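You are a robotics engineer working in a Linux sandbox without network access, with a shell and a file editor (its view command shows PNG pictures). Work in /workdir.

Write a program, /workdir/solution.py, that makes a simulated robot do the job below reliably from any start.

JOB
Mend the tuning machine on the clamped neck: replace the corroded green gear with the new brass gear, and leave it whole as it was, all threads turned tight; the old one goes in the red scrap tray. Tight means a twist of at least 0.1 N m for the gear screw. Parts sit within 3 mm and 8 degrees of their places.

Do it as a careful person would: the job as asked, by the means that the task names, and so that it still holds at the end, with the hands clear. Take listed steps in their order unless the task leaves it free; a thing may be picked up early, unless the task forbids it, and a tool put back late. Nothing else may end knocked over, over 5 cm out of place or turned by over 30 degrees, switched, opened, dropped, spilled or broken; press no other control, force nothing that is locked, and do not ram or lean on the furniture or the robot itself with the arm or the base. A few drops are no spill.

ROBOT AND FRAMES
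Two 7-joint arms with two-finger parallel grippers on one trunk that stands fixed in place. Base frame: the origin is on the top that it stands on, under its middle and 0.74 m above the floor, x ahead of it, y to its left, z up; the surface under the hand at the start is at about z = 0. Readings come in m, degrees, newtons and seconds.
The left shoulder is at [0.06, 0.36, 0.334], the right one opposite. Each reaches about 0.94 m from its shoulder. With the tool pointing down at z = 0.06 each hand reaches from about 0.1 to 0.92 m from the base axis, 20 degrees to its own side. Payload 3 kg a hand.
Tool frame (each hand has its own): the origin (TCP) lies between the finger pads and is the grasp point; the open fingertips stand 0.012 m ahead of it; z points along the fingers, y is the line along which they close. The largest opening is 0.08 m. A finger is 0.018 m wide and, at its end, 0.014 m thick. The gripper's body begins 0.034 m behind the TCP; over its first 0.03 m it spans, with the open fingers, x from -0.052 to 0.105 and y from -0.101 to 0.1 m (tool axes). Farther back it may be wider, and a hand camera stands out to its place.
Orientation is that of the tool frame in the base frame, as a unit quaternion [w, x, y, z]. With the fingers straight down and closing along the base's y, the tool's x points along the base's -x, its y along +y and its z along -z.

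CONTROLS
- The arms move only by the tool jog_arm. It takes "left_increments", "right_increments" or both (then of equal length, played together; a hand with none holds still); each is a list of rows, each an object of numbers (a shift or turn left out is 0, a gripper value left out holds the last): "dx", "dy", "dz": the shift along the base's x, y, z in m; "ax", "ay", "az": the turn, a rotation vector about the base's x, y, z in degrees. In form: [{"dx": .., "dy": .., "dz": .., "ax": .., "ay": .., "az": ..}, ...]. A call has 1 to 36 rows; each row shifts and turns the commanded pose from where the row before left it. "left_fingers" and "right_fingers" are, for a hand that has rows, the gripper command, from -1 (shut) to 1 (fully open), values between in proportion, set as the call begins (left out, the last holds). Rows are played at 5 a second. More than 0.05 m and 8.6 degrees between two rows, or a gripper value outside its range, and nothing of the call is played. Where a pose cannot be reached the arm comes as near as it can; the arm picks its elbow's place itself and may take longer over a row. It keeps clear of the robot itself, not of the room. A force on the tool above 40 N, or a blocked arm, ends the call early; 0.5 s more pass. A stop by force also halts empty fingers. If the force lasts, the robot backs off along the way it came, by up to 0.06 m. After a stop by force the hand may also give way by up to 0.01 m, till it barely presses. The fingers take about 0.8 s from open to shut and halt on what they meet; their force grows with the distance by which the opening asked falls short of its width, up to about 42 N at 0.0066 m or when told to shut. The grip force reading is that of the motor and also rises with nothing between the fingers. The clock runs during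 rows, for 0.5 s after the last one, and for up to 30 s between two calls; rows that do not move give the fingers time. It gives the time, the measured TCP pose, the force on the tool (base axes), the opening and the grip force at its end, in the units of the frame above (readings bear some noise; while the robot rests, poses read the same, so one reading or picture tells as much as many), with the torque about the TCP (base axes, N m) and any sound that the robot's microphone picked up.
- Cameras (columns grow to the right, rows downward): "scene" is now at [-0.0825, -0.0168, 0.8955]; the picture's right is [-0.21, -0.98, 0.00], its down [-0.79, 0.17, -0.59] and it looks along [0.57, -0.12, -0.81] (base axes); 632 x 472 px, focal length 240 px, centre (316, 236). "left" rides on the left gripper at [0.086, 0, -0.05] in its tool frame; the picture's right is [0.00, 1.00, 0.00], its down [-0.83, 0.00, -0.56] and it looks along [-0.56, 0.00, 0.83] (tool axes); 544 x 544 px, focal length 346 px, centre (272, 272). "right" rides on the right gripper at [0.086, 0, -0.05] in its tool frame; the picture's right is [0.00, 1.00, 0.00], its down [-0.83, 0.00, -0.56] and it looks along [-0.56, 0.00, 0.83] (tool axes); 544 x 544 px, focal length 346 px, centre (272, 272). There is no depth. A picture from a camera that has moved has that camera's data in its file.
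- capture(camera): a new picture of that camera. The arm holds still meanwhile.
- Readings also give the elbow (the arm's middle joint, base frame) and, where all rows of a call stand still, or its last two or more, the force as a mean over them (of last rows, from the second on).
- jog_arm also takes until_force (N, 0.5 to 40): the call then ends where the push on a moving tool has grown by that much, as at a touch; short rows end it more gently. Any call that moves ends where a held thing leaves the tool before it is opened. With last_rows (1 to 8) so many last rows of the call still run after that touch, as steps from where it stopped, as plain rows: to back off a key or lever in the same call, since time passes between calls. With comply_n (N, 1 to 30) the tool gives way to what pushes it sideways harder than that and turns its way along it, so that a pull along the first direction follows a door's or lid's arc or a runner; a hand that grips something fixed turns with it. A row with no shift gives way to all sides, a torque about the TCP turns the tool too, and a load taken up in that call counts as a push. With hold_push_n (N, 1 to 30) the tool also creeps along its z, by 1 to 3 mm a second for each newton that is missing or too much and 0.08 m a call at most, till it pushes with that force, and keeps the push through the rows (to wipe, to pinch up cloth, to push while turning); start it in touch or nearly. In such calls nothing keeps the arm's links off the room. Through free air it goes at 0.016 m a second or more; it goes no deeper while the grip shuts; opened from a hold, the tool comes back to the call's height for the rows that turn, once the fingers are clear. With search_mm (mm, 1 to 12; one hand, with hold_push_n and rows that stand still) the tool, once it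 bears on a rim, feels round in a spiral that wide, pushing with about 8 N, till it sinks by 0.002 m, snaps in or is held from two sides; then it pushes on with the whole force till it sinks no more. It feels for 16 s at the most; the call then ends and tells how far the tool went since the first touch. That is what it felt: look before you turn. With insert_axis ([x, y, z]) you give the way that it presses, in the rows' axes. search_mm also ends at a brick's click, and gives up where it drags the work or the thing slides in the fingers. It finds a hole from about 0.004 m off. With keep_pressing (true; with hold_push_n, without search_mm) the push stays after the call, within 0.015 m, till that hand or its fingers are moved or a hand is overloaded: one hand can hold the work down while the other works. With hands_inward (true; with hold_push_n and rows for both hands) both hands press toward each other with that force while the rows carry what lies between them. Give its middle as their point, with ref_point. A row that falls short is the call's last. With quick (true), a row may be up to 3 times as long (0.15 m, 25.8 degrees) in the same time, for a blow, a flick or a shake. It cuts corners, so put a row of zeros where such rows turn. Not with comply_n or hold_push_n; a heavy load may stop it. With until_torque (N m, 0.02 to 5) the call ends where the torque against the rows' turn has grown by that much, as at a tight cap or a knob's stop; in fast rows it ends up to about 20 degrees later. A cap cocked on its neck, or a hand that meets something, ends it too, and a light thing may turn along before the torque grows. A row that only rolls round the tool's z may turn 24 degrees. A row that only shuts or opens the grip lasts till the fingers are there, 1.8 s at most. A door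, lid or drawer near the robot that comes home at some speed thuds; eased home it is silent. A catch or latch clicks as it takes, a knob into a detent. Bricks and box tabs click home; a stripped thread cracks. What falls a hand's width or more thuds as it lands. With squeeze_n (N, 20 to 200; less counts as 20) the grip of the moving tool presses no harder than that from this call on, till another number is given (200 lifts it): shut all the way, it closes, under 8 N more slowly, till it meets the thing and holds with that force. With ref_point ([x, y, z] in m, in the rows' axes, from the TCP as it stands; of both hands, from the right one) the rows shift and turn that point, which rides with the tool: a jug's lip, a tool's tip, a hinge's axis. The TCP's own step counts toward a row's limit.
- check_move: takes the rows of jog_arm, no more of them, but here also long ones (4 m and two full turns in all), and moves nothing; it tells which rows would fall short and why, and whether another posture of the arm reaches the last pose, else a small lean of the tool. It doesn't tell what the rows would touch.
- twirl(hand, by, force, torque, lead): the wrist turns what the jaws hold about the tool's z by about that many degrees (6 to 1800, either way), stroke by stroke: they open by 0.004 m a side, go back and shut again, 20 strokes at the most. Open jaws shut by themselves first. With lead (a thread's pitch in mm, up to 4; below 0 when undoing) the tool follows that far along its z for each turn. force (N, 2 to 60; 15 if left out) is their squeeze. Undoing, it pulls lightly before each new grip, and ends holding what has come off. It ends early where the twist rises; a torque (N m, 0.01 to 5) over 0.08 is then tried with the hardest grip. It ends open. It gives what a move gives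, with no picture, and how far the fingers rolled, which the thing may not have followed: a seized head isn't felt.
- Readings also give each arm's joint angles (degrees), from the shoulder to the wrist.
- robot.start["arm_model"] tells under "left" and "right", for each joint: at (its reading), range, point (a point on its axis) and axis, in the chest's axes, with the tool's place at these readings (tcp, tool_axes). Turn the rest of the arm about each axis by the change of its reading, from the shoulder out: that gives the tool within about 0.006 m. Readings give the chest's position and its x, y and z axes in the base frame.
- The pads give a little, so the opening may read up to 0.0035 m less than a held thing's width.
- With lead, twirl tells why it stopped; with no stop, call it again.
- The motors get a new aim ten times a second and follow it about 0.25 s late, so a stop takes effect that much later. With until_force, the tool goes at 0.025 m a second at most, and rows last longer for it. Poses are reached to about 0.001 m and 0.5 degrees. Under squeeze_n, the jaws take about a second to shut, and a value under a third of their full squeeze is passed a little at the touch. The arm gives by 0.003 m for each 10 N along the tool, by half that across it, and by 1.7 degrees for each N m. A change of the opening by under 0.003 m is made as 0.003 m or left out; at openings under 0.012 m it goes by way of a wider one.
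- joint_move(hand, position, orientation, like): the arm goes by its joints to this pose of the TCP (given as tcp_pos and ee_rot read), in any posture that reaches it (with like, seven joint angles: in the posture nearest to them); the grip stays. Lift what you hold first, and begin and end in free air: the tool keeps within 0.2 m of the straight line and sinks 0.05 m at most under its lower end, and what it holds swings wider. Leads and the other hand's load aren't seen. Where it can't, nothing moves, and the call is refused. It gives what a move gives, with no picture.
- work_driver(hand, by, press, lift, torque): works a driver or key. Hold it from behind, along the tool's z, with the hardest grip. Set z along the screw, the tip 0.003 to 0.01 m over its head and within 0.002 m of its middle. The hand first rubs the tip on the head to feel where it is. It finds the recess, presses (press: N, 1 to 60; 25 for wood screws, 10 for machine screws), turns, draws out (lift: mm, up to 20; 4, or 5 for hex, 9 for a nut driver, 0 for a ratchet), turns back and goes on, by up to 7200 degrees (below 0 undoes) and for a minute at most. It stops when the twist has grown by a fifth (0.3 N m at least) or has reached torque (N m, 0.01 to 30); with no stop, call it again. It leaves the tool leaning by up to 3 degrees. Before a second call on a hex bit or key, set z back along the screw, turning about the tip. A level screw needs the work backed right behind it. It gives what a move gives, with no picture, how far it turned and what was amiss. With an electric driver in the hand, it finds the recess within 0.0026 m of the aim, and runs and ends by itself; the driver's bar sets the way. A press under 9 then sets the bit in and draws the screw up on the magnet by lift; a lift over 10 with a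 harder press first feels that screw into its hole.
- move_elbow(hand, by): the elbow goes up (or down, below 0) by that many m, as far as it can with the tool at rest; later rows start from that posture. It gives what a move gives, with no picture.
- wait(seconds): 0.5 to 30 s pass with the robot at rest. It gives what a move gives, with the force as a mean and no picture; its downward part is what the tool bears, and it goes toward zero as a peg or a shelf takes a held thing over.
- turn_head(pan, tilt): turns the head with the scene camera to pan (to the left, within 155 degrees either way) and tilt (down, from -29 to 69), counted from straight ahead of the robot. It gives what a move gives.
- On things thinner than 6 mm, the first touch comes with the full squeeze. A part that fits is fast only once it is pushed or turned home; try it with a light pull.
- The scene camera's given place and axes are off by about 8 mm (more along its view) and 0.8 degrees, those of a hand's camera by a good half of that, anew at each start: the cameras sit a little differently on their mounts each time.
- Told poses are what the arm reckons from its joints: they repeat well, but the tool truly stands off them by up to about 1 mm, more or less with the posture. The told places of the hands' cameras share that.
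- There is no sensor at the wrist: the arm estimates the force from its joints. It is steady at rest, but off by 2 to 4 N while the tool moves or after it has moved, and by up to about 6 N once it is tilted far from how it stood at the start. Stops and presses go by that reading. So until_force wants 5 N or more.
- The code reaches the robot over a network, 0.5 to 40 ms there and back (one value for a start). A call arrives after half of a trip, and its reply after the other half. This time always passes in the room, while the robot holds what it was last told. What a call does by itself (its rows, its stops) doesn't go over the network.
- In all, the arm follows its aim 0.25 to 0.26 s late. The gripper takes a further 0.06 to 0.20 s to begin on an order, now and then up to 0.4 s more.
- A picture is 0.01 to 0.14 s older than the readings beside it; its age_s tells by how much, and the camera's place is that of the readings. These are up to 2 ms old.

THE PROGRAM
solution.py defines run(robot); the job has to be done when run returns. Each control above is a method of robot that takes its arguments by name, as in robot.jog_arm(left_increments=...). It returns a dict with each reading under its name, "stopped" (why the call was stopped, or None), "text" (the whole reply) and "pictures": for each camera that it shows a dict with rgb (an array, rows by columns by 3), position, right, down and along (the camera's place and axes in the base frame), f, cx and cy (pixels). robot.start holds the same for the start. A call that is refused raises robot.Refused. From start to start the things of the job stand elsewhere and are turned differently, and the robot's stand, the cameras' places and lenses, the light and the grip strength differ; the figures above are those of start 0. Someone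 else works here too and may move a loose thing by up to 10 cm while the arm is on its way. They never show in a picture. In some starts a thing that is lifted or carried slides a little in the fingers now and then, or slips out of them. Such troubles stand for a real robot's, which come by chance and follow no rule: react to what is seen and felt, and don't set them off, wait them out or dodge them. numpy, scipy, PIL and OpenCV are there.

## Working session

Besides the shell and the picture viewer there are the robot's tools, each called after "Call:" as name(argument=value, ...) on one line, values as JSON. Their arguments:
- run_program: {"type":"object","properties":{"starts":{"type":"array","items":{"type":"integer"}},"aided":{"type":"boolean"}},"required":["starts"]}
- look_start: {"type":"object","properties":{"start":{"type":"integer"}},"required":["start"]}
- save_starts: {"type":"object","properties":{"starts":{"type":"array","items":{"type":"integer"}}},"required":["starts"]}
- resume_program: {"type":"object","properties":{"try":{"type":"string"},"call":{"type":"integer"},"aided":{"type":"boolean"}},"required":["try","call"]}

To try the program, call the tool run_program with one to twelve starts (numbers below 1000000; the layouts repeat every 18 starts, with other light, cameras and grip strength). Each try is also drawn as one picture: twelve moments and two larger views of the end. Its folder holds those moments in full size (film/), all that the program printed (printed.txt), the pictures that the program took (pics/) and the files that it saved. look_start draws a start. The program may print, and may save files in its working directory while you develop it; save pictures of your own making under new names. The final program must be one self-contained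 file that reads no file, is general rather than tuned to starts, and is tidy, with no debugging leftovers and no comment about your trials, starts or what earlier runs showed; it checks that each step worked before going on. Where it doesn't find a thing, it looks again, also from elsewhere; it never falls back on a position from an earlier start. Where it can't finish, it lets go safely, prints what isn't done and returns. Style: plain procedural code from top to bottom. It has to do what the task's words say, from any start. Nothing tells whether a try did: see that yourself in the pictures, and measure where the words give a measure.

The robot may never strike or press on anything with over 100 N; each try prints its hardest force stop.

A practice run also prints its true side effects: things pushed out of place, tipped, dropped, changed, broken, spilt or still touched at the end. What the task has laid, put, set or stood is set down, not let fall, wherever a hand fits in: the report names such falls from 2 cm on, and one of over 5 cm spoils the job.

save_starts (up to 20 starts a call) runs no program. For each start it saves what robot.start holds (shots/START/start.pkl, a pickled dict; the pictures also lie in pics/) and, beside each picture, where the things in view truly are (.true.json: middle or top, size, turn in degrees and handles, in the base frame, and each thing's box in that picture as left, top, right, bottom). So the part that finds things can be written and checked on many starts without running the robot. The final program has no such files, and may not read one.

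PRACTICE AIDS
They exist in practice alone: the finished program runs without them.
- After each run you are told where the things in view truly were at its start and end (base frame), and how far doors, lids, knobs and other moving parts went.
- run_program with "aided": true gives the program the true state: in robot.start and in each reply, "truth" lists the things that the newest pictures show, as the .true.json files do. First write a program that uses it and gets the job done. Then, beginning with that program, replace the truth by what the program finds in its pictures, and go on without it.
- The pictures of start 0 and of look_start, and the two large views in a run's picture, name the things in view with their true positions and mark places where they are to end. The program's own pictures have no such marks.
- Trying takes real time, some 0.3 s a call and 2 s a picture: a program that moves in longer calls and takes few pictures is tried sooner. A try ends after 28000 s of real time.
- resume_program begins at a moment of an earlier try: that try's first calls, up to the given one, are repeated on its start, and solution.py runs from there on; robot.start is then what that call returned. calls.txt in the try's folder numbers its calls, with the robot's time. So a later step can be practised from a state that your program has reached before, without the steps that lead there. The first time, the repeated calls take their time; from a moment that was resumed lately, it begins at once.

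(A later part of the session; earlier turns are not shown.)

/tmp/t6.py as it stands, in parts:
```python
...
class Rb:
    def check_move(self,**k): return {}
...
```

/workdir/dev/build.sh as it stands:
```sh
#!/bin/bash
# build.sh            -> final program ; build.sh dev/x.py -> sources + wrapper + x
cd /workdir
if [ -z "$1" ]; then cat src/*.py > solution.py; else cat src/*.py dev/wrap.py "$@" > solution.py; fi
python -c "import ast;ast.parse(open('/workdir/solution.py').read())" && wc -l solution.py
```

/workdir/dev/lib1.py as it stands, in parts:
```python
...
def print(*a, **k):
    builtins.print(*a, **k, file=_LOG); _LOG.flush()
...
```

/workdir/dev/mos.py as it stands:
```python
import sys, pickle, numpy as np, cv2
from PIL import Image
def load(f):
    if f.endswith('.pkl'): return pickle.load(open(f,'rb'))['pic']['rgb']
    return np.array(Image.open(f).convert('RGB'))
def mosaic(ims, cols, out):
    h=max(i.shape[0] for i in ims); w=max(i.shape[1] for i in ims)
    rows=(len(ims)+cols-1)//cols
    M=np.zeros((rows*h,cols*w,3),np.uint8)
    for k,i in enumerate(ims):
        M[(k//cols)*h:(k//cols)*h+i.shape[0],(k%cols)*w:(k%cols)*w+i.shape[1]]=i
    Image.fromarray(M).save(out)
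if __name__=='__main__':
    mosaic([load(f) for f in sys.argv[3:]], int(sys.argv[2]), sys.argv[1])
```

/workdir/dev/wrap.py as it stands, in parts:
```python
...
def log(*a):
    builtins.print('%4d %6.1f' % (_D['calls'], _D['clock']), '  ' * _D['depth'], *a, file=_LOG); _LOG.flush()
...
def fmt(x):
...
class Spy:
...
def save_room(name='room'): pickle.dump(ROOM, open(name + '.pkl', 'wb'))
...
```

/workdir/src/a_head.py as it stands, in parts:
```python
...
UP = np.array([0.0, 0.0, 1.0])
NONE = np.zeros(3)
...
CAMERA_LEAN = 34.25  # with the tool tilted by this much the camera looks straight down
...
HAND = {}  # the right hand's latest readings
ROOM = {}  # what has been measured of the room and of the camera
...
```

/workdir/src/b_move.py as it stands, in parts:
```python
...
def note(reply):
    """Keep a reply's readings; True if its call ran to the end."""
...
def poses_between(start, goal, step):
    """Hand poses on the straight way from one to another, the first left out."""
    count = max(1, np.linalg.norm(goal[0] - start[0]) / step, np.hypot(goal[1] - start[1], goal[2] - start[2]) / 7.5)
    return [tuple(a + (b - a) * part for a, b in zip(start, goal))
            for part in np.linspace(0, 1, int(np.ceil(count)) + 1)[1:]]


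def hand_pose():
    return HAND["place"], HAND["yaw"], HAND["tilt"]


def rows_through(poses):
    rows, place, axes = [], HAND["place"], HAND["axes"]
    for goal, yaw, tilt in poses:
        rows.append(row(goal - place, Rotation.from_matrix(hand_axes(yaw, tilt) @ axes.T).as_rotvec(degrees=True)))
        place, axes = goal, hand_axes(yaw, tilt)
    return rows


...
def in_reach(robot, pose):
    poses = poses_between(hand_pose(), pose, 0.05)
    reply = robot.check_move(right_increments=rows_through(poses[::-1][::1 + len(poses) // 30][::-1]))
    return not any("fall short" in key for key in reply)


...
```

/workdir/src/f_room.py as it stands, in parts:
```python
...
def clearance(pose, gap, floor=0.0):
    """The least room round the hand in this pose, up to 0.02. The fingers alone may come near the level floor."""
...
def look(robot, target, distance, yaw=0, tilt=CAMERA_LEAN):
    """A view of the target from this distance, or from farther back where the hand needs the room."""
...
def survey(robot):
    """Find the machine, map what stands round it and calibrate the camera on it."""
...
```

Call:
run_program(starts=[1,3,4,5,8,14,19,20,22,2,7,10], aided=true)

```text
start 1: the program ran to its end; ended at 201 s after 160 calls; force stops 0; side effects: none; picture: runs/029_start1/film.png
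truly, at the start (base frame, m): new brass gear middle [0.37, -0.052, 0.004], turned 5.0 degrees; thick gear washer middle [0.629, -0.105, 0.072], turned 180.0 degrees; gear screw middle [0.629, -0.105, 0.071], turned 180.0 degrees; corroded green gear middle [0.629, -0.105, 0.066], turned 180.0 degrees; tray top [0.453, -0.189, 0.004], turned -41.0 degrees; leaflet middle [0.396, -0.396, 0.133], turned 177.0 degrees; green cross screwdriver middle [0.294, -0.196, 0.082], turned 180.0 degrees; red scrap tray middle [0.453, -0.189, 0.011], turned -41.0 degrees
truly, at the end (base frame, m): new brass gear middle [0.37, -0.052, 0.004], turned 5.0 degrees; thick gear washer middle [0.629, -0.105, 0.072], turned 179.0 degrees; gear screw middle [0.629, -0.105, 0.071], turned 132.0 degrees; corroded green gear middle [0.629, -0.105, 0.066], turned 180.0 degrees; green cross screwdriver middle [0.292, -0.196, 0.082], turned 180.0 degrees; leaflet middle [0.396, -0.396, 0.133], turned 177.0 degrees; red scrap tray middle [0.453, -0.189, 0.011], turned -41.0 degrees; silver dome knob middle [-0.103, -0.215, 0.01], turned 90.0 degrees; silver dome knob middle [-0.103, -0.163, 0.01], turned 90.0 degrees; silver dome knob middle [-0.103, -0.111, 0.01], turned 90.0 degrees

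start 3: the program ran to its end; ended at 167 s after 138 calls; force stops 0; side effects: none; picture: runs/029_start3/film.png
truly, at the start (base frame, m): new brass gear middle [0.527, -0.196, 0.004], turned 164.0 degrees; thick gear washer middle [0.629, -0.105, 0.072], turned 180.0 degrees; corroded green gear middle [0.629, -0.105, 0.066], turned 180.0 degrees; tray top [0.396, -0.074, 0.004], turned 155.0 degrees; leaflet middle [0.416, -0.4, 0.133], turned 179.0 degrees; green cross screwdriver middle [0.294, -0.196, 0.082], turned -180.0 degrees; red scrap tray middle [0.396, -0.074, 0.011], turned 155.0 degrees
truly, at the end (base frame, m): new brass gear middle [0.527, -0.196, 0.004], turned 164.0 degrees; thick gear washer middle [0.629, -0.105, 0.072], turned 180.0 degrees; gear screw middle [0.629, -0.105, 0.071], turned -180.0 degrees; corroded green gear middle [0.629, -0.105, 0.066], turned 180.0 degrees; tray top [0.396, -0.074, 0.004], turned 155.0 degrees; green cross screwdriver middle [0.293, -0.197, 0.082], turned 169.0 degrees; leaflet middle [0.416, -0.4, 0.133], turned 179.0 degrees; red scrap tray middle [0.396, -0.074, 0.011], turned 155.0 degrees

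start 4: the program ran to its end; ended at 204 s after 160 calls; force stops 0; side effects: none; picture: runs/029_start4/film.png
truly, at the start (base frame, m): new brass gear middle [0.404, -0.166, 0.004], turned -76.0 degrees; thick gear washer middle [0.629, -0.105, 0.072], turned 180.0 degrees; gear screw middle [0.629, -0.105, 0.071], turned -180.0 degrees; corroded green gear middle [0.629, -0.105, 0.066], turned 180.0 degrees; tray top [0.518, -0.063, 0.004], turned -99.0 degrees; leaflet middle [0.396, -0.421, 0.133], turned 177.0 degrees; green cross screwdriver middle [0.294, -0.196, 0.082], turned -180.0 degrees; red scrap tray middle [0.518, -0.063, 0.011], turned -99.0 degrees
truly, at the end (base frame, m): new brass gear middle [0.404, -0.166, 0.004], turned -76.0 degrees; thick gear washer middle [0.629, -0.105, 0.072], turned -180.0 degrees; gear screw middle [0.629, -0.105, 0.071], turned -180.0 degrees; corroded green gear middle [0.629, -0.105, 0.066], turned -180.0 degrees; tray top [0.518, -0.063, 0.004], turned -99.0 degrees; green cross screwdriver middle [0.294, -0.195, 0.082], turned 179.0 degrees; leaflet middle [0.396, -0.421, 0.133], turned 177.0 degrees; red scrap tray middle [0.518, -0.063, 0.011], turned -99.0 degrees; silver dome knob middle [-0.103, -0.215, 0.01], turned 90.0 degrees; silver dome knob middle [-0.103, -0.163, 0.01], turned 90.0 degrees; silver dome knob middle [-0.103, -0.111, 0.01], turned 90.0 degrees

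start 5: the program ran to its end; ended at 207 s after 160 calls; force stops 0; side effects: none; picture: runs/029_start5/film.png
truly, at the start (base frame, m): new brass gear middle [0.46, -0.129, 0.004], turned -46.0 degrees; thick gear washer middle [0.629, -0.105, 0.072], turned 180.0 degrees; gear screw middle [0.629, -0.105, 0.071], turned -180.0 degrees; corroded green gear middle [0.629, -0.105, 0.066], turned 180.0 degrees; tray top [0.498, -0.03, 0.004], turned -4.0 degrees; leaflet middle [0.394, -0.39, 0.133], turned 175.0 degrees; green cross screwdriver middle [0.294, -0.196, 0.082], turned -180.0 degrees; red scrap tray middle [0.498, -0.03, 0.011], turned -4.0 degrees
truly, at the end (base frame, m): new brass gear middle [0.46, -0.129, 0.004], turned -46.0 degrees; thick gear washer middle [0.629, -0.105, 0.072], turned 180.0 degrees; gear screw middle [0.629, -0.105, 0.071], turned -180.0 degrees; corroded green gear middle [0.629, -0.105, 0.066], turned 180.0 degrees; tray top [0.498, -0.03, 0.004], turned -4.0 degrees; green cross screwdriver middle [0.296, -0.197, 0.082], turned 177.0 degrees; leaflet middle [0.394, -0.39, 0.133], turned 175.0 degrees; red scrap tray middle [0.498, -0.03, 0.011], turned -4.0 degrees

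start 8: the program ran to its end; ended at 172 s after 138 calls; force stops 0; side effects: none; picture: runs/029_start8/film.png
truly, at the start (base frame, m): new brass gear middle [0.54, -0.189, 0.004], turned -133.0 degrees; thick gear washer middle [0.629, -0.105, 0.072], turned 180.0 degrees; gear screw middle [0.629, -0.105, 0.071], turned -180.0 degrees; corroded green gear middle [0.629, -0.105, 0.066], turned 180.0 degrees; tray top [0.501, 0.005, 0.004], turned 54.0 degrees; leaflet middle [0.411, -0.388, 0.133], turned -171.0 degrees; green cross screwdriver middle [0.294, -0.196, 0.082], turned -180.0 degrees; red scrap tray middle [0.501, 0.005, 0.011], turned 54.0 degrees
truly, at the end (base frame, m): new brass gear middle [0.54, -0.189, 0.004], turned -133.0 degrees; thick gear washer middle [0.629, -0.105, 0.072], turned 180.0 degrees; gear screw middle [0.629, -0.105, 0.071], turned -180.0 degrees; corroded green gear middle [0.629, -0.105, 0.066], turned 180.0 degrees; tray top [0.501, 0.005, 0.004], turned 54.0 degrees; green cross screwdriver middle [0.296, -0.195, 0.082], turned -180.0 degrees; leaflet middle [0.411, -0.388, 0.133], turned -171.0 degrees; red scrap tray middle [0.501, 0.005, 0.011], turned 54.0 degrees

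start 14: the program ran to its end; ended at 209 s after 160 calls; force stops 0; side effects: none; picture: runs/029_start14/film.png
truly, at the start (base frame, m): new brass gear middle [0.473, -0.031, 0.004], turned -173.0 degrees; thick gear washer middle [0.629, -0.105, 0.072], turned 180.0 degrees; gear screw middle [0.629, -0.105, 0.071], turned -180.0 degrees; corroded green gear middle [0.629, -0.105, 0.066], turned 180.0 degrees; tray top [0.362, -0.08, 0.004], turned 180.0 degrees; leaflet middle [0.399, -0.354, 0.133], turned 179.0 degrees; green cross screwdriver middle [0.294, -0.196, 0.082], turned -180.0 degrees; red scrap tray middle [0.362, -0.08, 0.011], turned 180.0 degrees
truly, at the end (base frame, m): new brass gear middle [0.473, -0.031, 0.004], turned -173.0 degrees; thick gear washer middle [0.629, -0.105, 0.072], turned 180.0 degrees; gear screw middle [0.629, -0.105, 0.071], turned -180.0 degrees; corroded green gear middle [0.629, -0.105, 0.066], turned 180.0 degrees; tray top [0.362, -0.08, 0.004], turned 180.0 degrees; green cross screwdriver middle [0.294, -0.195, 0.082], turned 180.0 degrees; leaflet middle [0.399, -0.354, 0.133], turned 179.0 degrees; red scrap tray middle [0.362, -0.08, 0.011], turned 180.0 degrees; silver dome knob middle [-0.103, -0.215, 0.01], turned 90.0 degrees; silver dome knob middle [-0.103, -0.163, 0.01], turned 90.0 degrees; silver dome knob middle [-0.103, -0.111, 0.01], turned 90.0 degrees

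start 19: the program ran to its end; ended at 199 s after 160 calls; force stops 0; side effects: none; picture: runs/029_start19/film.png
truly, at the start (base frame, m): new brass gear middle [0.37, -0.052, 0.004], turned 5.0 degrees; thick gear washer middle [0.629, -0.105, 0.072], turned 180.0 degrees; gear screw middle [0.629, -0.105, 0.071], turned 180.0 degrees; corroded green gear middle [0.629, -0.105, 0.066], turned 180.0 degrees; tray top [0.453, -0.189, 0.004], turned -41.0 degrees; leaflet middle [0.396, -0.396, 0.133], turned 177.0 degrees; green cross screwdriver middle [0.294, -0.196, 0.082], turned 180.0 degrees; red scrap tray middle [0.453, -0.189, 0.011], turned -41.0 degrees
truly, at the end (base frame, m): new brass gear middle [0.37, -0.052, 0.004], turned 5.0 degrees; thick gear washer middle [0.629, -0.105, 0.072], turned 179.0 degrees; gear screw middle [0.629, -0.105, 0.071], turned -166.0 degrees; corroded green gear middle [0.629, -0.105, 0.066], turned 180.0 degrees; green cross screwdriver middle [0.294, -0.196, 0.082], turned 180.0 degrees; leaflet middle [0.396, -0.396, 0.133], turned 177.0 degrees; red scrap tray middle [0.453, -0.189, 0.011], turned -41.0 degrees; silver dome knob middle [-0.103, -0.215, 0.01], turned 90.0 degrees; silver dome knob middle [-0.103, -0.163, 0.01], turned 90.0 degrees; silver dome knob middle [-0.103, -0.111, 0.01], turned 90.0 degrees

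start 20: the program ran to its end; ended at 122 s after 100 calls; force stops 0; side effects: none; picture: runs/029_start20/film.png
truly, at the start (base frame, m): new brass gear middle [0.412, -0.12, 0.004], turned -79.0 degrees; thick gear washer middle [0.629, -0.105, 0.072], turned 180.0 degrees; gear screw middle [0.629, -0.105, 0.071], turned -180.0 degrees; corroded green gear middle [0.629, -0.105, 0.066], turned 180.0 degrees; tray top [0.549, -0.138, 0.004], turned 63.0 degrees; leaflet middle [0.396, -0.371, 0.133], turned -178.0 degrees; green cross screwdriver middle [0.294, -0.196, 0.082], turned -180.0 degrees; red scrap tray middle [0.549, -0.138, 0.011], turned 63.0 degrees
truly, at the end (base frame, m): new brass gear middle [0.412, -0.12, 0.004], turned -79.0 degrees; thick gear washer middle [0.629, -0.105, 0.072], turned 180.0 degrees; gear screw middle [0.629, -0.105, 0.071], turned -180.0 degrees; corroded green gear middle [0.629, -0.105, 0.066], turned 180.0 degrees; tray top [0.549, -0.138, 0.004], turned 63.0 degrees; green cross screwdriver middle [0.223, -0.156, 0.013], turned -3.0 degrees; leaflet middle [0.396, -0.371, 0.133], turned -178.0 degrees; red scrap tray middle [0.549, -0.138, 0.011], turned 63.0 degrees

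start 22: the program ran to its end; ended at 172 s after 138 calls; force stops 0; side effects: none; picture: runs/029_start22/film.png
truly, at the start (base frame, m): new brass gear middle [0.404, -0.166, 0.004], turned -76.0 degrees; thick gear washer middle [0.629, -0.105, 0.072], turned 180.0 degrees; gear screw middle [0.629, -0.105, 0.071], turned 180.0 degrees; corroded green gear middle [0.629, -0.105, 0.066], turned 180.0 degrees; tray top [0.518, -0.063, 0.004], turned -99.0 degrees; leaflet middle [0.396, -0.421, 0.133], turned 177.0 degrees; green cross screwdriver middle [0.294, -0.196, 0.082], turned 180.0 degrees; red scrap tray middle [0.518, -0.063, 0.011], turned -99.0 degrees
truly, at the end (base frame, m): new brass gear middle [0.404, -0.166, 0.004], turned -76.0 degrees; thick gear washer middle [0.629, -0.105, 0.072], turned 180.0 degrees; gear screw middle [0.629, -0.105, 0.071], turned 180.0 degrees; corroded green gear middle [0.629, -0.105, 0.066], turned 180.0 degrees; tray top [0.518, -0.063, 0.004], turned -99.0 degrees; green cross screwdriver middle [0.295, -0.197, 0.081], turned -165.0 degrees; leaflet middle [0.396, -0.421, 0.133], turned 177.0 degrees; red scrap tray middle [0.518, -0.063, 0.011], turned -99.0 degrees

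start 2: the program ran to its end; ended at 200 s after 160 calls; force stops 0; side effects: none; picture: runs/029_start2/film.png
truly, at the start (base frame, m): new brass gear middle [0.412, -0.12, 0.004], turned -79.0 degrees; thick gear washer middle [0.629, -0.105, 0.072], turned 180.0 degrees; gear screw middle [0.629, -0.105, 0.071], turned -180.0 degrees; corroded green gear middle [0.629, -0.105, 0.066], turned 180.0 degrees; tray top [0.549, -0.138, 0.004], turned 63.0 degrees; leaflet middle [0.396, -0.371, 0.133], turned -178.0 degrees; green cross screwdriver middle [0.294, -0.196, 0.082], turned -180.0 degrees; red scrap tray middle [0.549, -0.138, 0.011], turned 63.0 degrees
truly, at the end (base frame, m): new brass gear middle [0.412, -0.12, 0.004], turned -79.0 degrees; thick gear washer middle [0.629, -0.105, 0.072], turned 180.0 degrees; gear screw middle [0.629, -0.105, 0.071], turned -180.0 degrees; corroded green gear middle [0.629, -0.105, 0.066], turned 180.0 degrees; tray top [0.549, -0.138, 0.004], turned 63.0 degrees; green cross screwdriver middle [0.292, -0.195, 0.082], turned -180.0 degrees; leaflet middle [0.396, -0.371, 0.133], turned -178.0 degrees; red scrap tray middle [0.549, -0.138, 0.011], turned 63.0 degrees; silver dome knob middle [-0.103, -0.215, 0.01], turned 90.0 degrees; silver dome knob middle [-0.103, -0.163, 0.01], turned 90.0 degrees; silver dome knob middle [-0.103, -0.111, 0.01], turned 90.0 degrees

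start 7: the program ran to its end; ended at 153 s after 122 calls; force stops 0; side effects: none; picture: runs/029_start7/film.png
truly, at the start (base frame, m): new brass gear middle [0.428, 0.011, 0.004], turned 40.0 degrees; thick gear washer middle [0.629, -0.055, 0.072], turned 180.0 degrees; gear screw middle [0.629, -0.055, 0.071], turned -180.0 degrees; corroded green gear middle [0.629, -0.055, 0.066], turned 180.0 degrees; tray top [0.55, -0.005, 0.004], turned 96.0 degrees; leaflet middle [0.388, -0.391, 0.133], turned -179.0 degrees; red scrap tray middle [0.55, -0.005, 0.011], turned 96.0 degrees; green cross screwdriver middle [0.294, -0.146, 0.082], turned -180.0 degrees
truly, at the end (base frame, m): new brass gear middle [0.428, 0.011, 0.004], turned 40.0 degrees; thick gear washer middle [0.629, -0.055, 0.072], turned 180.0 degrees; gear screw middle [0.629, -0.055, 0.071], turned -180.0 degrees; corroded green gear middle [0.629, -0.055, 0.066], turned 180.0 degrees; tray top [0.55, -0.005, 0.004], turned 96.0 degrees; green cross screwdriver middle [0.359, -0.208, 0.013], turned 151.0 degrees; leaflet middle [0.388, -0.391, 0.133], turned -179.0 degrees; red scrap tray middle [0.55, -0.005, 0.011], turned 96.0 degrees

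start 10: the program ran to its end; ended at 206 s after 160 calls; force stops 0; side effects: none; picture: runs/029_start10/film.png
truly, at the start (base frame, m): new brass gear middle [0.45, -0.111, 0.004], turned -108.0 degrees; thick gear washer middle [0.629, -0.105, 0.072], turned 180.0 degrees; gear screw middle [0.629, -0.105, 0.071], turned -180.0 degrees; corroded green gear middle [0.629, -0.105, 0.066], turned 180.0 degrees; tray top [0.559, -0.082, 0.004], turned 2.0 degrees; leaflet middle [0.4, -0.375, 0.133], turned -178.0 degrees; green cross screwdriver middle [0.294, -0.196, 0.082], turned -180.0 degrees; red scrap tray middle [0.559, -0.082, 0.011], turned 2.0 degrees
truly, at the end (base frame, m): new brass gear middle [0.45, -0.111, 0.004], turned -108.0 degrees; thick gear washer middle [0.629, -0.105, 0.072], turned 180.0 degrees; gear screw middle [0.629, -0.105, 0.071], turned -180.0 degrees; corroded green gear middle [0.629, -0.105, 0.066], turned 180.0 degrees; tray top [0.559, -0.082, 0.004], turned 2.0 degrees; green cross screwdriver middle [0.296, -0.195, 0.082], turned -180.0 degrees; leaflet middle [0.4, -0.375, 0.133], turned -178.0 degrees; red scrap tray middle [0.559, -0.082, 0.011], turned 2.0 degrees
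```

```bash
cd /workdir && for s in 1 3 4 5 8 14 19 20 22 2 7 10; do echo "== $s"; grep -v "TOUCH\|changed by as much" runs/029_start$s/log.txt | grep -E "over G|over D|LOST|STOP|SHORT" | sed 's/stopped in //; s/(right hand): //; s/; the commanded pose is now the measured one//; s/room.*yaw/yaw/; s/gap.*//; s/in hand//; s/   */ /g' | cut -c1-110; done
```

```text
== 1
 19 26.7 over G [ 0.5 0.2 56.7] yaw -110.0 tilt 0 
 38 50.6 over D [ 0.9 -0.2 57.5] yaw -180.0 tilt 0 
 57 72.6 over G [-0.6 0.7 67.5] yaw -110.0 tilt 0 
 76 96.8 over D [ 0.1 0.2 71.6] yaw -180.0 tilt 0 
 95 120.0 over G [-0.5 -0.1 56.9] yaw -110.0 tilt 1 
 114 144.3 over D [ 0.1 0.3 57.6] yaw 180.0 tilt 1 
 133 166.1 over G [-1.3 0.9 55.1] yaw -110.0 tilt 1 
 152 190.9 over D [-0.5 0.4 55.9] yaw 180.0 tilt 1 
== 3
 19 26.2 over G [-0.3 0.5 56.7] yaw -110.0 tilt 0 
 38 50.4 over D [ 0.1 0.5 56.5] yaw 180.0 tilt 0 
 57 71.8 over G [-0.8 0.4 56.7] yaw -110.0 tilt 1 
 76 96.0 over D [-1. 0.7 57. ] yaw -180.0 tilt 1 
 95 117.5 over G [ 0.4 0.2 56.5] yaw -111.0 tilt 0 
 114 141.6 over D [ 0.1 -0.2 56.2] yaw 180.0 tilt 1 
 128 158.6 STOP row 12 the held thing left the tool (-333.8 -88.7 183.6) [0.3, 0.4, -1.0] 0.0
 130 159.6 over G [ 2.2 -3.3 101.3] yaw 169.0 tilt 2 
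 132 160.6 over D [ 2.2 -3.3 101.3] yaw 169.0 tilt 2 
 136 164.2 LOST [ 2.2 -3.3 101.3] yaw 169.0 tilt 2 
== 4
 19 25.4 over G [ 0.3 0.7 57. ] yaw -110.0 tilt 0 
 38 49.6 over D [-0.2 0.4 57.7] yaw 180.0 tilt 0 
 57 73.6 over G [ 1.2 0.3 56.1] yaw -110.0 tilt 0 
 76 98.8 over D [ 0.8 0.3 55.9] yaw -180.0 tilt 1 
 95 120.9 over G [ 0.6 0.7 67.9] yaw -110.0 tilt 2 
 114 145.9 over D [ 0.9 0.1 71.3] yaw -180.0 tilt 1 
 133 169.2 over G [ 0.8 -0.7 56.4] yaw -110.0 tilt 1 
 152 193.9 over D [ 0.4 -0.1 56. ] yaw 179.0 tilt 1 
== 5
 19 25.9 over G [ 0.8 -0.9 55.6] yaw -110.0 tilt 0 
 38 52.3 over D [ 0.5 0.5 56.4] yaw -180.0 tilt 0 
 57 77.0 over G [ 0.8 -1. 57. ] yaw -110.0 tilt 0 
 76 101.9 over D [ 0.7 0.4 57.3] yaw -180.0 tilt 0 
 95 126.3 over G [ 0.8 -1.2 56.5] yaw -110.0 tilt 1 
 114 151.1 over D [ 1.2 -0.2 56.3] yaw 180.0 tilt 1 
 133 175.2 over G [-0.8 -0.6 56.5] yaw -110.0 tilt 1 
 152 200.0 over D [-1.2 0.4 56.8] yaw 180.0 tilt 1 
== 8
 14 18.1 STOP row 11 the held thing left the tool (-334.8 -91.3 179.4) [-0.7, 2.4, 0.0] 0.0
 16 19.1 over G [-1. -1.3 97.2] yaw -180.0 tilt 2 
 18 20.2 over D [-1. -1.2 97.2] yaw -180.0 tilt 2 
 22 23.8 LOST [-1. -1.2 97.2] yaw -180.0 tilt 2 
 35 40.9 over G [-1.1 1.2 57. ] yaw -110.0 tilt 2 
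 54 65.1 over D [ 0.1 0.7 57.1] yaw -180.0 tilt 2 
 73 89.1 over G [ 0.3 -0.4 55.4] yaw -110.0 tilt 2 
 92 113.7 over D [ 0.5 0.2 56.6] yaw -180.0 tilt 2 
 111 137.6 over G [ 0.4 -0. 56.1] yaw -110.0 tilt 2 
 130 162.2 over D [ 0.3 0.3 56.8] yaw -180.0 tilt 2 
== 14
 19 26.5 over G [-0.7 -0. 56.7] yaw -110.0 tilt 0 
 38 51.6 over D [ 0.1 0.4 55.9] yaw 180.0 tilt 0 
 57 76.0 over G [ 0.3 0.5 56.7] yaw -110.0 tilt 0 
 76 100.9 over D [ 0.7 0.1 56.8] yaw -180.0 tilt 1 
 95 125.3 over G [-0.3 -0. 56.7] yaw -110.0 tilt 1 
 114 150.5 over D [-0.3 0. 57.3] yaw 180.0 tilt 1 
 133 175.0 over G [-0.5 0.2 57.6] yaw -110.0 tilt 1 
 152 199.6 over D [ 0.1 -0.2 56.7] yaw 180.0 tilt 1 
== 19
 19 25.9 over G [-0.1 0.9 73.2] yaw -110.0 tilt 0 
 38 50.0 over D [ 0.4 -0.4 75.3] yaw -180.0 tilt 0 
 57 72.7 over G [-0.5 0.5 56.2] yaw -110.0 tilt 1 
 76 96.8 over D [-0.3 -0.2 56.4] yaw -180.0 tilt 1 
 95 118.1 over G [-1.5 -0.2 57.1] yaw -109.0 tilt 0 
 114 142.4 over D [-1.2 -0.8 57.1] yaw -180.0 tilt 0 
 133 166.1 over G [ 0.2 0.3 56.9] yaw -110.0 tilt 1 
 152 189.8 over D [ 0.3 0.2 56.8] yaw 180.0 tilt 0 
== 20
 19 25.5 over G [-0.7 0.6 56.6] yaw -110.0 tilt 1 
 38 50.0 over D [ 0. 0.1 56.7] yaw -180.0 tilt 0 
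 52 67.6 STOP row 11 the held thing left the tool (-334.4 -89.1 178.8) [-1.2, 1.4, -0.3] 0.0
 54 68.6 over G [ 1.7 0.7 96.6] yaw -179.0 tilt 2 
 56 69.6 over D [ 1.7 0.7 96.6] yaw -179.0 tilt 2 
 60 73.2 LOST [ 1.7 0.7 96.6] yaw -179.0 tilt 2 
 73 90.6 over G [ 0.1 0.2 57.6] yaw -110.0 tilt 2 
 92 115.0 over D [ 1.1 -0.7 57.2] yaw 180.0 tilt 2 
== 22
 19 25.5 over G [ 0.5 0.1 56.4] yaw -110.0 tilt 0 
 38 49.7 over D [ 0.2 0.4 57.1] yaw 180.0 tilt 0 
 57 73.7 over G [-0.9 -0.7 55.8] yaw -110.0 tilt 0 
 76 97.8 over D [-1.2 0.1 56.5] yaw -180.0 tilt 0 
 95 121.9 over G [-0.7 -0.5 56.8] yaw -110.0 tilt 0 
 114 146.0 over D [ 0.4 -0.2 56.3] yaw -180.0 tilt 0 
 128 163.5 STOP row 13 the held thing left the tool (-335.3 -92.0 184.8) [-1.2, 0.9, 0.9] 0.0
 130 164.5 over G [ -1.3 0.8 103.8] yaw -165.0 tilt 2 
 132 165.5 over D [ -1.3 0.9 103.7] yaw -165.0 tilt 2 
 136 169.1 LOST [ -1.3 0.9 103.7] yaw -165.0 tilt 2 
== 2
 19 25.9 over G [-0.9 -1.1 57. ] yaw -110.0 tilt 1 
 38 51.0 over D [ 0.2 0.1 56.8] yaw 180.0 tilt 0 
 57 72.7 over G [-0.5 0. 57.2] yaw -110.0 tilt 1 
 76 96.7 over D [ 0.5 -0. 57.3] yaw -180.0 tilt 0 
 95 120.6 over G [-0.3 -1. 57.4] yaw -110.0 tilt 2 
 114 145.3 over D [-0.1 -0.1 57.4] yaw -180.0 tilt 2 
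 133 166.5 over G [-0.4 -0.7 56.7] yaw -110.0 tilt 1 
 152 190.8 over D [-0.6 -0.2 56.7] yaw -180.0 tilt 1 
== 7
 19 25.1 over G [ 0.2 1. 56.6] yaw -110.0 tilt 1 
 38 49.4 over D [ 1. 1. 57.5] yaw -180.0 tilt 0 
 57 71.0 over G [-0.4 -0.1 56.5] yaw -110.0 tilt 1 
 76 96.1 over D [ 0.2 -0.4 56.3] yaw 180.0 tilt 1 
 95 120.4 over G [-0.8 -0.3 56.4] yaw -110.0 tilt 2 
 114 145.6 over D [-0.4 0. 57. ] yaw 180.0 tilt 2 
== 10
 19 26.8 over G [ 0.2 0.6 56.9] yaw -110.0 tilt 0 
 38 51.6 over D [-0. 0.7 56.8] yaw -180.0 tilt 1 
 57 73.5 over G [ 0. 1.5 56.2] yaw -110.0 tilt 1 
 76 98.4 over D [ 0.3 0.2 56.1] yaw 180.0 tilt 1 
 95 122.8 over G [-0.8 0.7 55.8] yaw -110.0 tilt 1 
 114 147.7 over D [-0.8 -0.1 56.7] yaw 180.0 tilt 1 
 133 172.2 over G [-0.1 -0.1 56.4] yaw -110.0 tilt 2 
 152 196.9 over D [ 0.9 -0.6 57.1] yaw -180.0 tilt 2 
```

```bash
cd /workdir && python - <<'E'
import json,glob
for s in range(18):
    D=G=L=None
    for f in glob.glob(f'/workdir/shots/{s}/pics/*.true.json'):
        t=json.load(open(f))
        for x in (t if isinstance(t,list) else t['things']):
            if 'driver' in x['name']: D=x['centre'],x['yaw']
            if 'corroded' in x['name']: G=x['centre']
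            if 'leaflet' in x['name']: L=x['centre'],x['yaw']
    print(s,G,D,L)
E
cat > dev/drv1.py <<'E'
def run(robot):
    robot = Spy(robot)
    ROOM.update(mount=np.zeros(7), white=np.ones(3), offset=NONE, droop=0.0, obstacles={}, places={}); HAND['part'] = None
    note(robot.start); survey(robot); save_room()
    G = ROOM['origin']; D = G + [-0.335, -0.091, 0]; top = D + 0.15 * UP
    for z in (0.138, 0.2, 0.23):
        for tilt in (0, -15, -30):
            log(z, tilt, [(yaw, int(in_reach(robot, (D + z * UP, yaw, tilt))), round(clearance((D + z * UP, yaw, tilt), 0.04) * 1e3)) for yaw in (-30, 0, 60, 120, 180)])
    robot.check_move(right_increments=rows_through(poses_between(hand_pose(), (D + 0.22 * UP, 0, 0), 0.05))); log(_D['last']['text'][:600])
    for target, d, yaw, tilt in ((top, 0.15, 0, CAMERA_LEAN), (top + [0, 0.02, 0], 0.15, 0, CAMERA_LEAN), (D + 0.08 * UP, 0.2, 180, 0), (D + 0.08 * UP, 0.25, 0, 70), (D + 0.08 * UP, 0.25, 90, 70)):
        look(robot, target, d, yaw, tilt); log('view', _D['n'], fmt(hand_pose()))
E
dev/build.sh dev/drv1.py
```

```text
0 [0.629, -0.205, 0.066] ([0.294, -0.296, 0.082], -180.0) ([0.409, -0.5, 0.133], -173.0)
1 [0.629, -0.105, 0.066] ([0.294, -0.196, 0.082], 180.0) ([0.396, -0.396, 0.133], 177.0)
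2 [0.629, -0.105, 0.066] ([0.294, -0.196, 0.082], -180.0) ([0.396, -0.371, 0.133], -178.0)
3 [0.629, -0.105, 0.066] ([0.294, -0.196, 0.082], -180.0) ([0.416, -0.4, 0.133], 179.0)
4 [0.629, -0.105, 0.066] ([0.294, -0.196, 0.082], -180.0) ([0.396, -0.421, 0.133], 177.0)
5 [0.629, -0.105, 0.066] ([0.294, -0.196, 0.082], -180.0) ([0.394, -0.39, 0.133], 175.0)
6 [0.579, -0.255, 0.066] ([0.244, -0.346, 0.082], -180.0) ([0.349, -0.589, 0.133], 174.0)
7 [0.629, -0.055, 0.066] ([0.294, -0.146, 0.082], -180.0) ([0.388, -0.391, 0.133], -179.0)
8 [0.629, -0.105, 0.066] ([0.294, -0.196, 0.082], -180.0) ([0.411, -0.388, 0.133], -171.0)
9 [0.629, -0.055, 0.066] ([0.294, -0.146, 0.082], -180.0) ([0.389, -0.344, 0.133], -178.0)
10 [0.629, -0.105, 0.066] ([0.294, -0.196, 0.082], -180.0) ([0.4, -0.375, 0.133], -178.0)
11 [0.629, -0.055, 0.066] ([0.294, -0.146, 0.082], 180.0) ([0.399, -0.345, 0.133], -178.0)
12 [0.629, -0.105, 0.066] ([0.294, -0.196, 0.082], -180.0) ([0.408, -0.37, 0.133], -168.0)
13 [0.629, -0.105, 0.066] ([0.294, -0.196, 0.082], -180.0) ([0.404, -0.384, 0.133], -178.0)
14 [0.629, -0.105, 0.066] ([0.294, -0.196, 0.082], -180.0) ([0.399, -0.354, 0.133], 179.0)
15 [0.629, -0.105, 0.066] ([0.294, -0.196, 0.082], 180.0) ([0.406, -0.404, 0.133], 172.0)
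16 [0.629, -0.105, 0.066] ([0.294, -0.196, 0.082], 180.0) ([0.405, -0.367, 0.133], 173.0)
17 [0.629, -0.105, 0.066] ([0.294, -0.196, 0.082], -180.0) ([0.405, -0.405, 0.133], 173.0)
1298 solution.py
```

Call:
run_program(starts=[0,6,14,9], aided=true)

```text
start 0: the program ran to its end; ended at 85 s after 113 calls; force stops 0; side effects: none; picture: runs/030_start0/film.png
truly, at the start (base frame, m): new brass gear middle [0.551, -0.192, 0.004], turned -3.0 degrees; thick gear washer middle [0.629, -0.205, 0.072], turned 180.0 degrees; gear screw middle [0.629, -0.205, 0.071], turned -180.0 degrees; corroded green gear middle [0.629, -0.205, 0.066], turned 180.0 degrees; tray top [0.401, -0.208, 0.004], turned -172.0 degrees; green cross screwdriver middle [0.294, -0.296, 0.082], turned -180.0 degrees; leaflet middle [0.409, -0.5, 0.133], turned -173.0 degrees; red scrap tray middle [0.401, -0.208, 0.011], turned -172.0 degrees
truly, at the end (base frame, m): new brass gear middle [0.551, -0.192, 0.004], turned -3.0 degrees; tray top [0.401, -0.208, 0.004], turned -172.0 degrees; green cross screwdriver middle [0.294, -0.296, 0.082], turned -180.0 degrees; red scrap tray middle [0.401, -0.208, 0.011], turned -172.0 degrees; leaflet middle [0.409, -0.5, 0.133], turned -173.0 degrees

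start 6: the program ran to its end; ended at 74 s after 110 calls; force stops 0; side effects: none; picture: runs/030_start6/film.png
truly, at the start (base frame, m): new brass gear middle [0.505, -0.35, 0.004], turned -76.0 degrees; thick gear washer middle [0.579, -0.255, 0.072], turned 180.0 degrees; gear screw middle [0.579, -0.255, 0.071], turned -180.0 degrees; corroded green gear middle [0.579, -0.255, 0.066], turned 180.0 degrees; tray top [0.502, -0.21, 0.004], turned -56.0 degrees; leaflet middle [0.349, -0.589, 0.133], turned 174.0 degrees; green cross screwdriver middle [0.244, -0.346, 0.082], turned -180.0 degrees; red scrap tray middle [0.502, -0.21, 0.011], turned -56.0 degrees
truly, at the end (base frame, m): new brass gear middle [0.505, -0.35, 0.004], turned -76.0 degrees; green cross screwdriver middle [0.244, -0.346, 0.082], turned -180.0 degrees; red scrap tray middle [0.502, -0.21, 0.011], turned -56.0 degrees; leaflet middle [0.349, -0.589, 0.133], turned 174.0 degrees; silver dome knob middle [-0.153, -0.261, 0.01], turned 90.0 degrees; silver dome knob middle [-0.153, -0.313, 0.01], turned 90.0 degrees

start 14: the program ran to its end; ended at 85 s after 112 calls; force stops 0; side effects: none; picture: runs/030_start14/film.png
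truly, at the start (base frame, m): new brass gear middle [0.473, -0.031, 0.004], turned -173.0 degrees; thick gear washer middle [0.629, -0.105, 0.072], turned 180.0 degrees; gear screw middle [0.629, -0.105, 0.071], turned -180.0 degrees; corroded green gear middle [0.629, -0.105, 0.066], turned 180.0 degrees; tray top [0.362, -0.08, 0.004], turned 180.0 degrees; leaflet middle [0.399, -0.354, 0.133], turned 179.0 degrees; green cross screwdriver middle [0.294, -0.196, 0.082], turned -180.0 degrees; red scrap tray middle [0.362, -0.08, 0.011], turned 180.0 degrees
truly, at the end (base frame, m): corroded green gear middle [0.629, -0.105, 0.066], turned 180.0 degrees; tray top [0.362, -0.08, 0.004], turned 180.0 degrees; green cross screwdriver middle [0.294, -0.196, 0.082], turned -180.0 degrees; red scrap tray middle [0.362, -0.08, 0.011], turned 180.0 degrees; leaflet middle [0.399, -0.354, 0.133], turned 179.0 degrees; silver dome knob middle [-0.103, -0.111, 0.01], turned 90.0 degrees; silver dome knob middle [-0.103, -0.163, 0.01], turned 90.0 degrees

start 9: the program ran to its end; ended at 81 s after 111 calls; force stops 0; side effects: none; picture: runs/030_start9/film.png
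truly, at the start (base frame, m): new brass gear middle [0.538, 0.01, 0.004], turned 160.0 degrees; thick gear washer middle [0.629, -0.055, 0.072], turned 180.0 degrees; gear screw middle [0.629, -0.055, 0.071], turned -180.0 degrees; corroded green gear middle [0.629, -0.055, 0.066], turned 180.0 degrees; tray top [0.442, -0.009, 0.004], turned -57.0 degrees; leaflet middle [0.389, -0.344, 0.133], turned -178.0 degrees; green cross screwdriver middle [0.294, -0.146, 0.082], turned -180.0 degrees; red scrap tray middle [0.442, -0.009, 0.011], turned -57.0 degrees
truly, at the end (base frame, m): new brass gear middle [0.538, 0.01, 0.004], turned 160.0 degrees; thick gear washer middle [0.629, -0.055, 0.072], turned 180.0 degrees; gear screw middle [0.629, -0.055, 0.071], turned -180.0 degrees; corroded green gear middle [0.629, -0.055, 0.066], turned 180.0 degrees; tray top [0.442, -0.009, 0.004], turned -57.0 degrees; green cross screwdriver middle [0.294, -0.146, 0.082], turned -180.0 degrees; red scrap tray middle [0.442, -0.009, 0.011], turned -57.0 degrees; leaflet middle [0.389, -0.344, 0.133], turned -178.0 degrees; silver dome knob middle [-0.103, -0.061, 0.01], turned 90.0 degrees; silver dome knob middle [-0.103, -0.113, 0.01], turned 90.0 degrees
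```

```bash
cd /workdir && for s in 0 6 14 9; do echo == $s; sed -n '/< survey/,$p' runs/030_start$s/log.txt | cut -c1-330; done; python - <<'E'
import sys; sys.path.insert(0,'dev')
from off import *
ims=[]
for s in (14,6):
    n=len(glob.glob(f'runs/030_start{s}/v*.pkl'))
    ims.append(np.hstack([pickle.load(open(f'runs/030_start{s}/v{k:03d}.pkl','rb'))['pic']['rgb'] for k in (n-4,n-2,n-1,n)]))
cv2.imwrite('/tmp/m.png',cv2.resize(np.vstack(ims)[...,::-1],None,fx=0.85,fy=0.85))
E
```

```text
== 0
== 6
== 14
== 9
```

View /tmp/m.png

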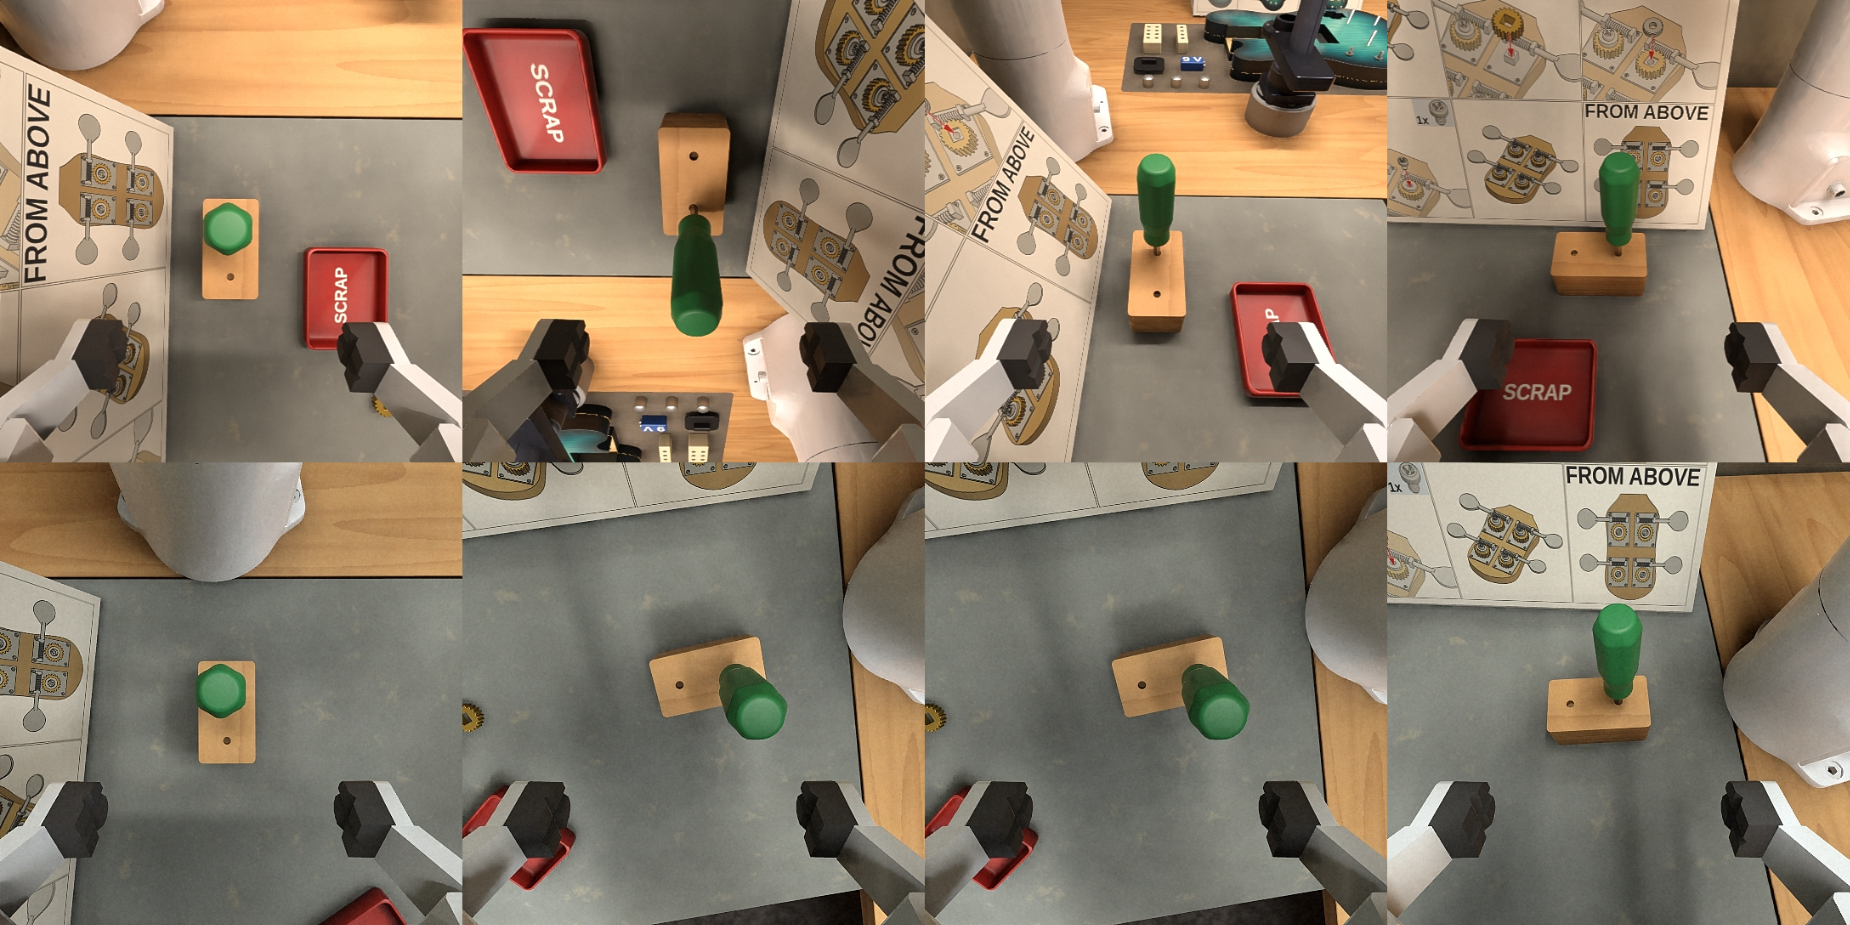

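```bash
cd /workdir && for s in 0 6 14 9; do echo == $s; cat runs/030_start$s/log.txt | cut -c1-260 | head -30; done
```

```text
== 0
  55   55.2  0.138 0 [(-30, 0, -6), (0, 0, -3), (60, 0, 0), (120, 0, -4), (180, 0, -3)]
  60   55.2  0.138 -15 [(-30, 0, -6), (0, 0, -3), (60, 0, 0), (120, 1, -4), (180, 1, -3)]
  65   55.2  0.138 -30 [(-30, 0, -6), (0, 0, -3), (60, 0, 0), (120, 1, -4), (180, 1, -3)]
  70   55.2  0.2 0 [(-30, 0, 20), (0, 0, 20), (60, 0, 20), (120, 0, 20), (180, 0, 20)]
  75   55.2  0.2 -15 [(-30, 0, 20), (0, 0, 20), (60, 0, 20), (120, 1, 20), (180, 1, 20)]
  80   55.2  0.2 -30 [(-30, 0, 20), (0, 0, 20), (60, 0, 19), (120, 1, 20), (180, 1, 20)]
  85   55.2  0.23 0 [(-30, 1, 20), (0, 1, 20), (60, 1, 20), (120, 1, 20), (180, 1, 20)]
  90   55.2  0.23 -15 [(-30, 0, 20), (0, 0, 20), (60, 0, 20), (120, 1, 20), (180, 1, 20)]
  95   55.2  0.23 -30 [(-30, 0, 20), (0, 0, 20), (60, 0, 20), (120, 1, 20), (180, 1, 20)]
  96   55.2  every row is in reach
  99   68.1  view 16 [(-292.0 -91.5 211.6), 0.1523, 33.97]
 102   69.9  view 17 [(-292.5 -71.5 210.0), 0.06717, 34.08]
 105   77.1  view 18 [(-307.3 -91.6 194.7), 180, 0.1146]
 109   81.2  view 19 [(-277.4 -91.6 195.0), 127.8, 20.45]
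 113   84.8  view 20 [(-313.0 -12.2 205.6), 104.6, 50.92]
== 6
  54   51.5  0.138 0 [(-30, 0, -7), (0, 0, -5), (60, 0, -5), (120, 0, -7), (180, 0, -5)]
  59   51.5  0.138 -15 [(-30, 0, -7), (0, 0, -5), (60, 0, -5), (120, 0, -7), (180, 0, -5)]
  64   51.5  0.138 -30 [(-30, 0, -7), (0, 0, -5), (60, 0, -5), (120, 1, -7), (180, 1, -5)]
  69   51.5  0.2 0 [(-30, 0, 20), (0, 0, 20), (60, 0, 20), (120, 0, 20), (180, 0, 20)]
  74   51.5  0.2 -15 [(-30, 0, 20), (0, 0, 20), (60, 0, 20), (120, 0, 20), (180, 1, 20)]
  79   51.5  0.2 -30 [(-30, 0, 20), (0, 0, 20), (60, 0, 20), (120, 1, 20), (180, 1, 19)]
  84   51.5  0.23 0 [(-30, 0, 20), (0, 0, 20), (60, 0, 20), (120, 0, 20), (180, 0, 20)]
  89   51.5  0.23 -15 [(-30, 0, 20), (0, 0, 20), (60, 0, 20), (120, 0, 20), (180, 1, 20)]
  94   51.5  0.23 -30 [(-30, 0, 20), (0, 0, 20), (60, 0, 20), (120, 1, 20), (180, 1, 20)]
  95   51.5  right hand would fall short: row 21, 22, 23, 24, 25 (row 21: the arm would meet the robot's body; short by 0.012 m and 6.0 degrees; no clear posture reaches the last pose from here; it does with the tool turned by [-21.0, 21.0, 0.0] degrees about 
  98   63.3  view 16 [(-293.0 -90.7 213.3), -0.1007, 34.08]
 101   65.0  view 17 [(-292.4 -71.3 210.0), -0.07567, 34.3]
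 104   69.1  view 18 [(-298.8 -80.4 203.7), 77.43, 19.64]
 107   70.8  view 19 [(-298.8 -80.4 203.7), 77.43, 19.64]
 110   73.6  view 20 [(-326.3 10.5 188.8), 86.99, 58.31]
== 14
  54   50.6  0.138 0 [(-30, 1, -5), (0, 1, -7), (60, 1, -2), (120, 1, -2), (180, 1, -7)]
  59   50.6  0.138 -15 [(-30, 1, -4), (0, 0, -7), (60, 0, -2), (120, 1, -2), (180, 1, -7)]
  64   50.6  0.138 -30 [(-30, 1, -3), (0, 1, -7), (60, 1, -2), (120, 1, -4), (180, 1, -7)]
  69   50.6  0.2 0 [(-30, 1, 20), (0, 1, 20), (60, 1, 20), (120, 1, 20), (180, 1, 20)]
  74   50.6  0.2 -15 [(-30, 1, 20), (0, 0, 20), (60, 0, 20), (120, 1, 20), (180, 1, 20)]
  79   50.6  0.2 -30 [(-30, 0, 19), (0, 0, 19), (60, 0, 19), (120, 1, 19), (180, 1, 19)]
  84   50.6  0.23 0 [(-30, 1, 20), (0, 1, 20), (60, 1, 20), (120, 1, 20), (180, 1, 20)]
  89   50.6  0.23 -15 [(-30, 1, 20), (0, 1, 20), (60, 1, 20), (120, 1, 20), (180, 1, 20)]
  94   50.6  0.23 -30 [(-30, 1, 20), (0, 0, 20), (60, 0, 20), (120, 1, 20), (180, 1, 20)]
  95   50.6  every row is in reach
  98   63.8  view 16 [(-290.5 -90.3 210.3), -0.2432, 33.94]
 101   65.7  view 17 [(-292.0 -71.1 210.3), 0.1018, 34.44]
 104   72.3  view 18 [(-309.4 -90.8 194.9), 180, 0.1146]
 109   81.1  view 19 [(-206.9 -90.9 185.2), 0.09383, 70.05]
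 112   85.1  view 20 [(-335.4 37.8 184.6), 89.89, 70.19]
== 9
  54   48.2  0.138 0 [(-30, 1, -7), (0, 1, -4), (60, 1, -2), (120, 1, -6), (180, 1, -4)]
  59   48.2  0.138 -15 [(-30, 1, -7), (0, 1, -4), (60, 1, -2), (120, 1, -6), (180, 1, -4)]
  64   48.2  0.138 -30 [(-30, 1, -7), (0, 1, -4), (60, 1, -4), (120, 1, -6), (180, 1, -4)]
  69   48.2  0.2 0 [(-30, 1, 20), (0, 1, 20), (60, 1, 20), (120, 1, 20), (180, 1, 20)]
  74   48.2  0.2 -15 [(-30, 1, 19), (0, 1, 19), (60, 1, 20), (120, 1, 19), (180, 1, 20)]
  79   48.2  0.2 -30 [(-30, 1, 18), (0, 0, 19), (60, 0, 20), (120, 1, 19), (180, 1, 19)]
  84   48.2  0.23 0 [(-30, 1, 20), (0, 1, 20), (60, 1, 20), (120, 1, 20), (180, 1, 20)]
  89   48.2  0.23 -15 [(-30, 1, 20), (0, 1, 20), (60, 1, 20), (120, 1, 20), (180, 1, 20)]
  94   48.2  0.23 -30 [(-30, 1, 20), (0, 1, 20), (60, 0, 20), (120, 1, 20), (180, 1, 20)]
  95   48.2  every row is in reach
  98   60.6  view 16 [(-292.5 -91.2 210.6), 0.03368, 34.19]
 101   62.4  view 17 [(-292.8 -71.3 210.5), 0.1176, 34.3]
 104   69.0  view 18 [(-307.9 -91.3 195.7), 179.7, 0.2292]
 108   76.9  view 19 [(-206.9 -91.1 184.3), 0.06591, 70.21]
 111   80.9  view 20 [(-335.3 37.3 185.0), 90.09, 69.78]
```

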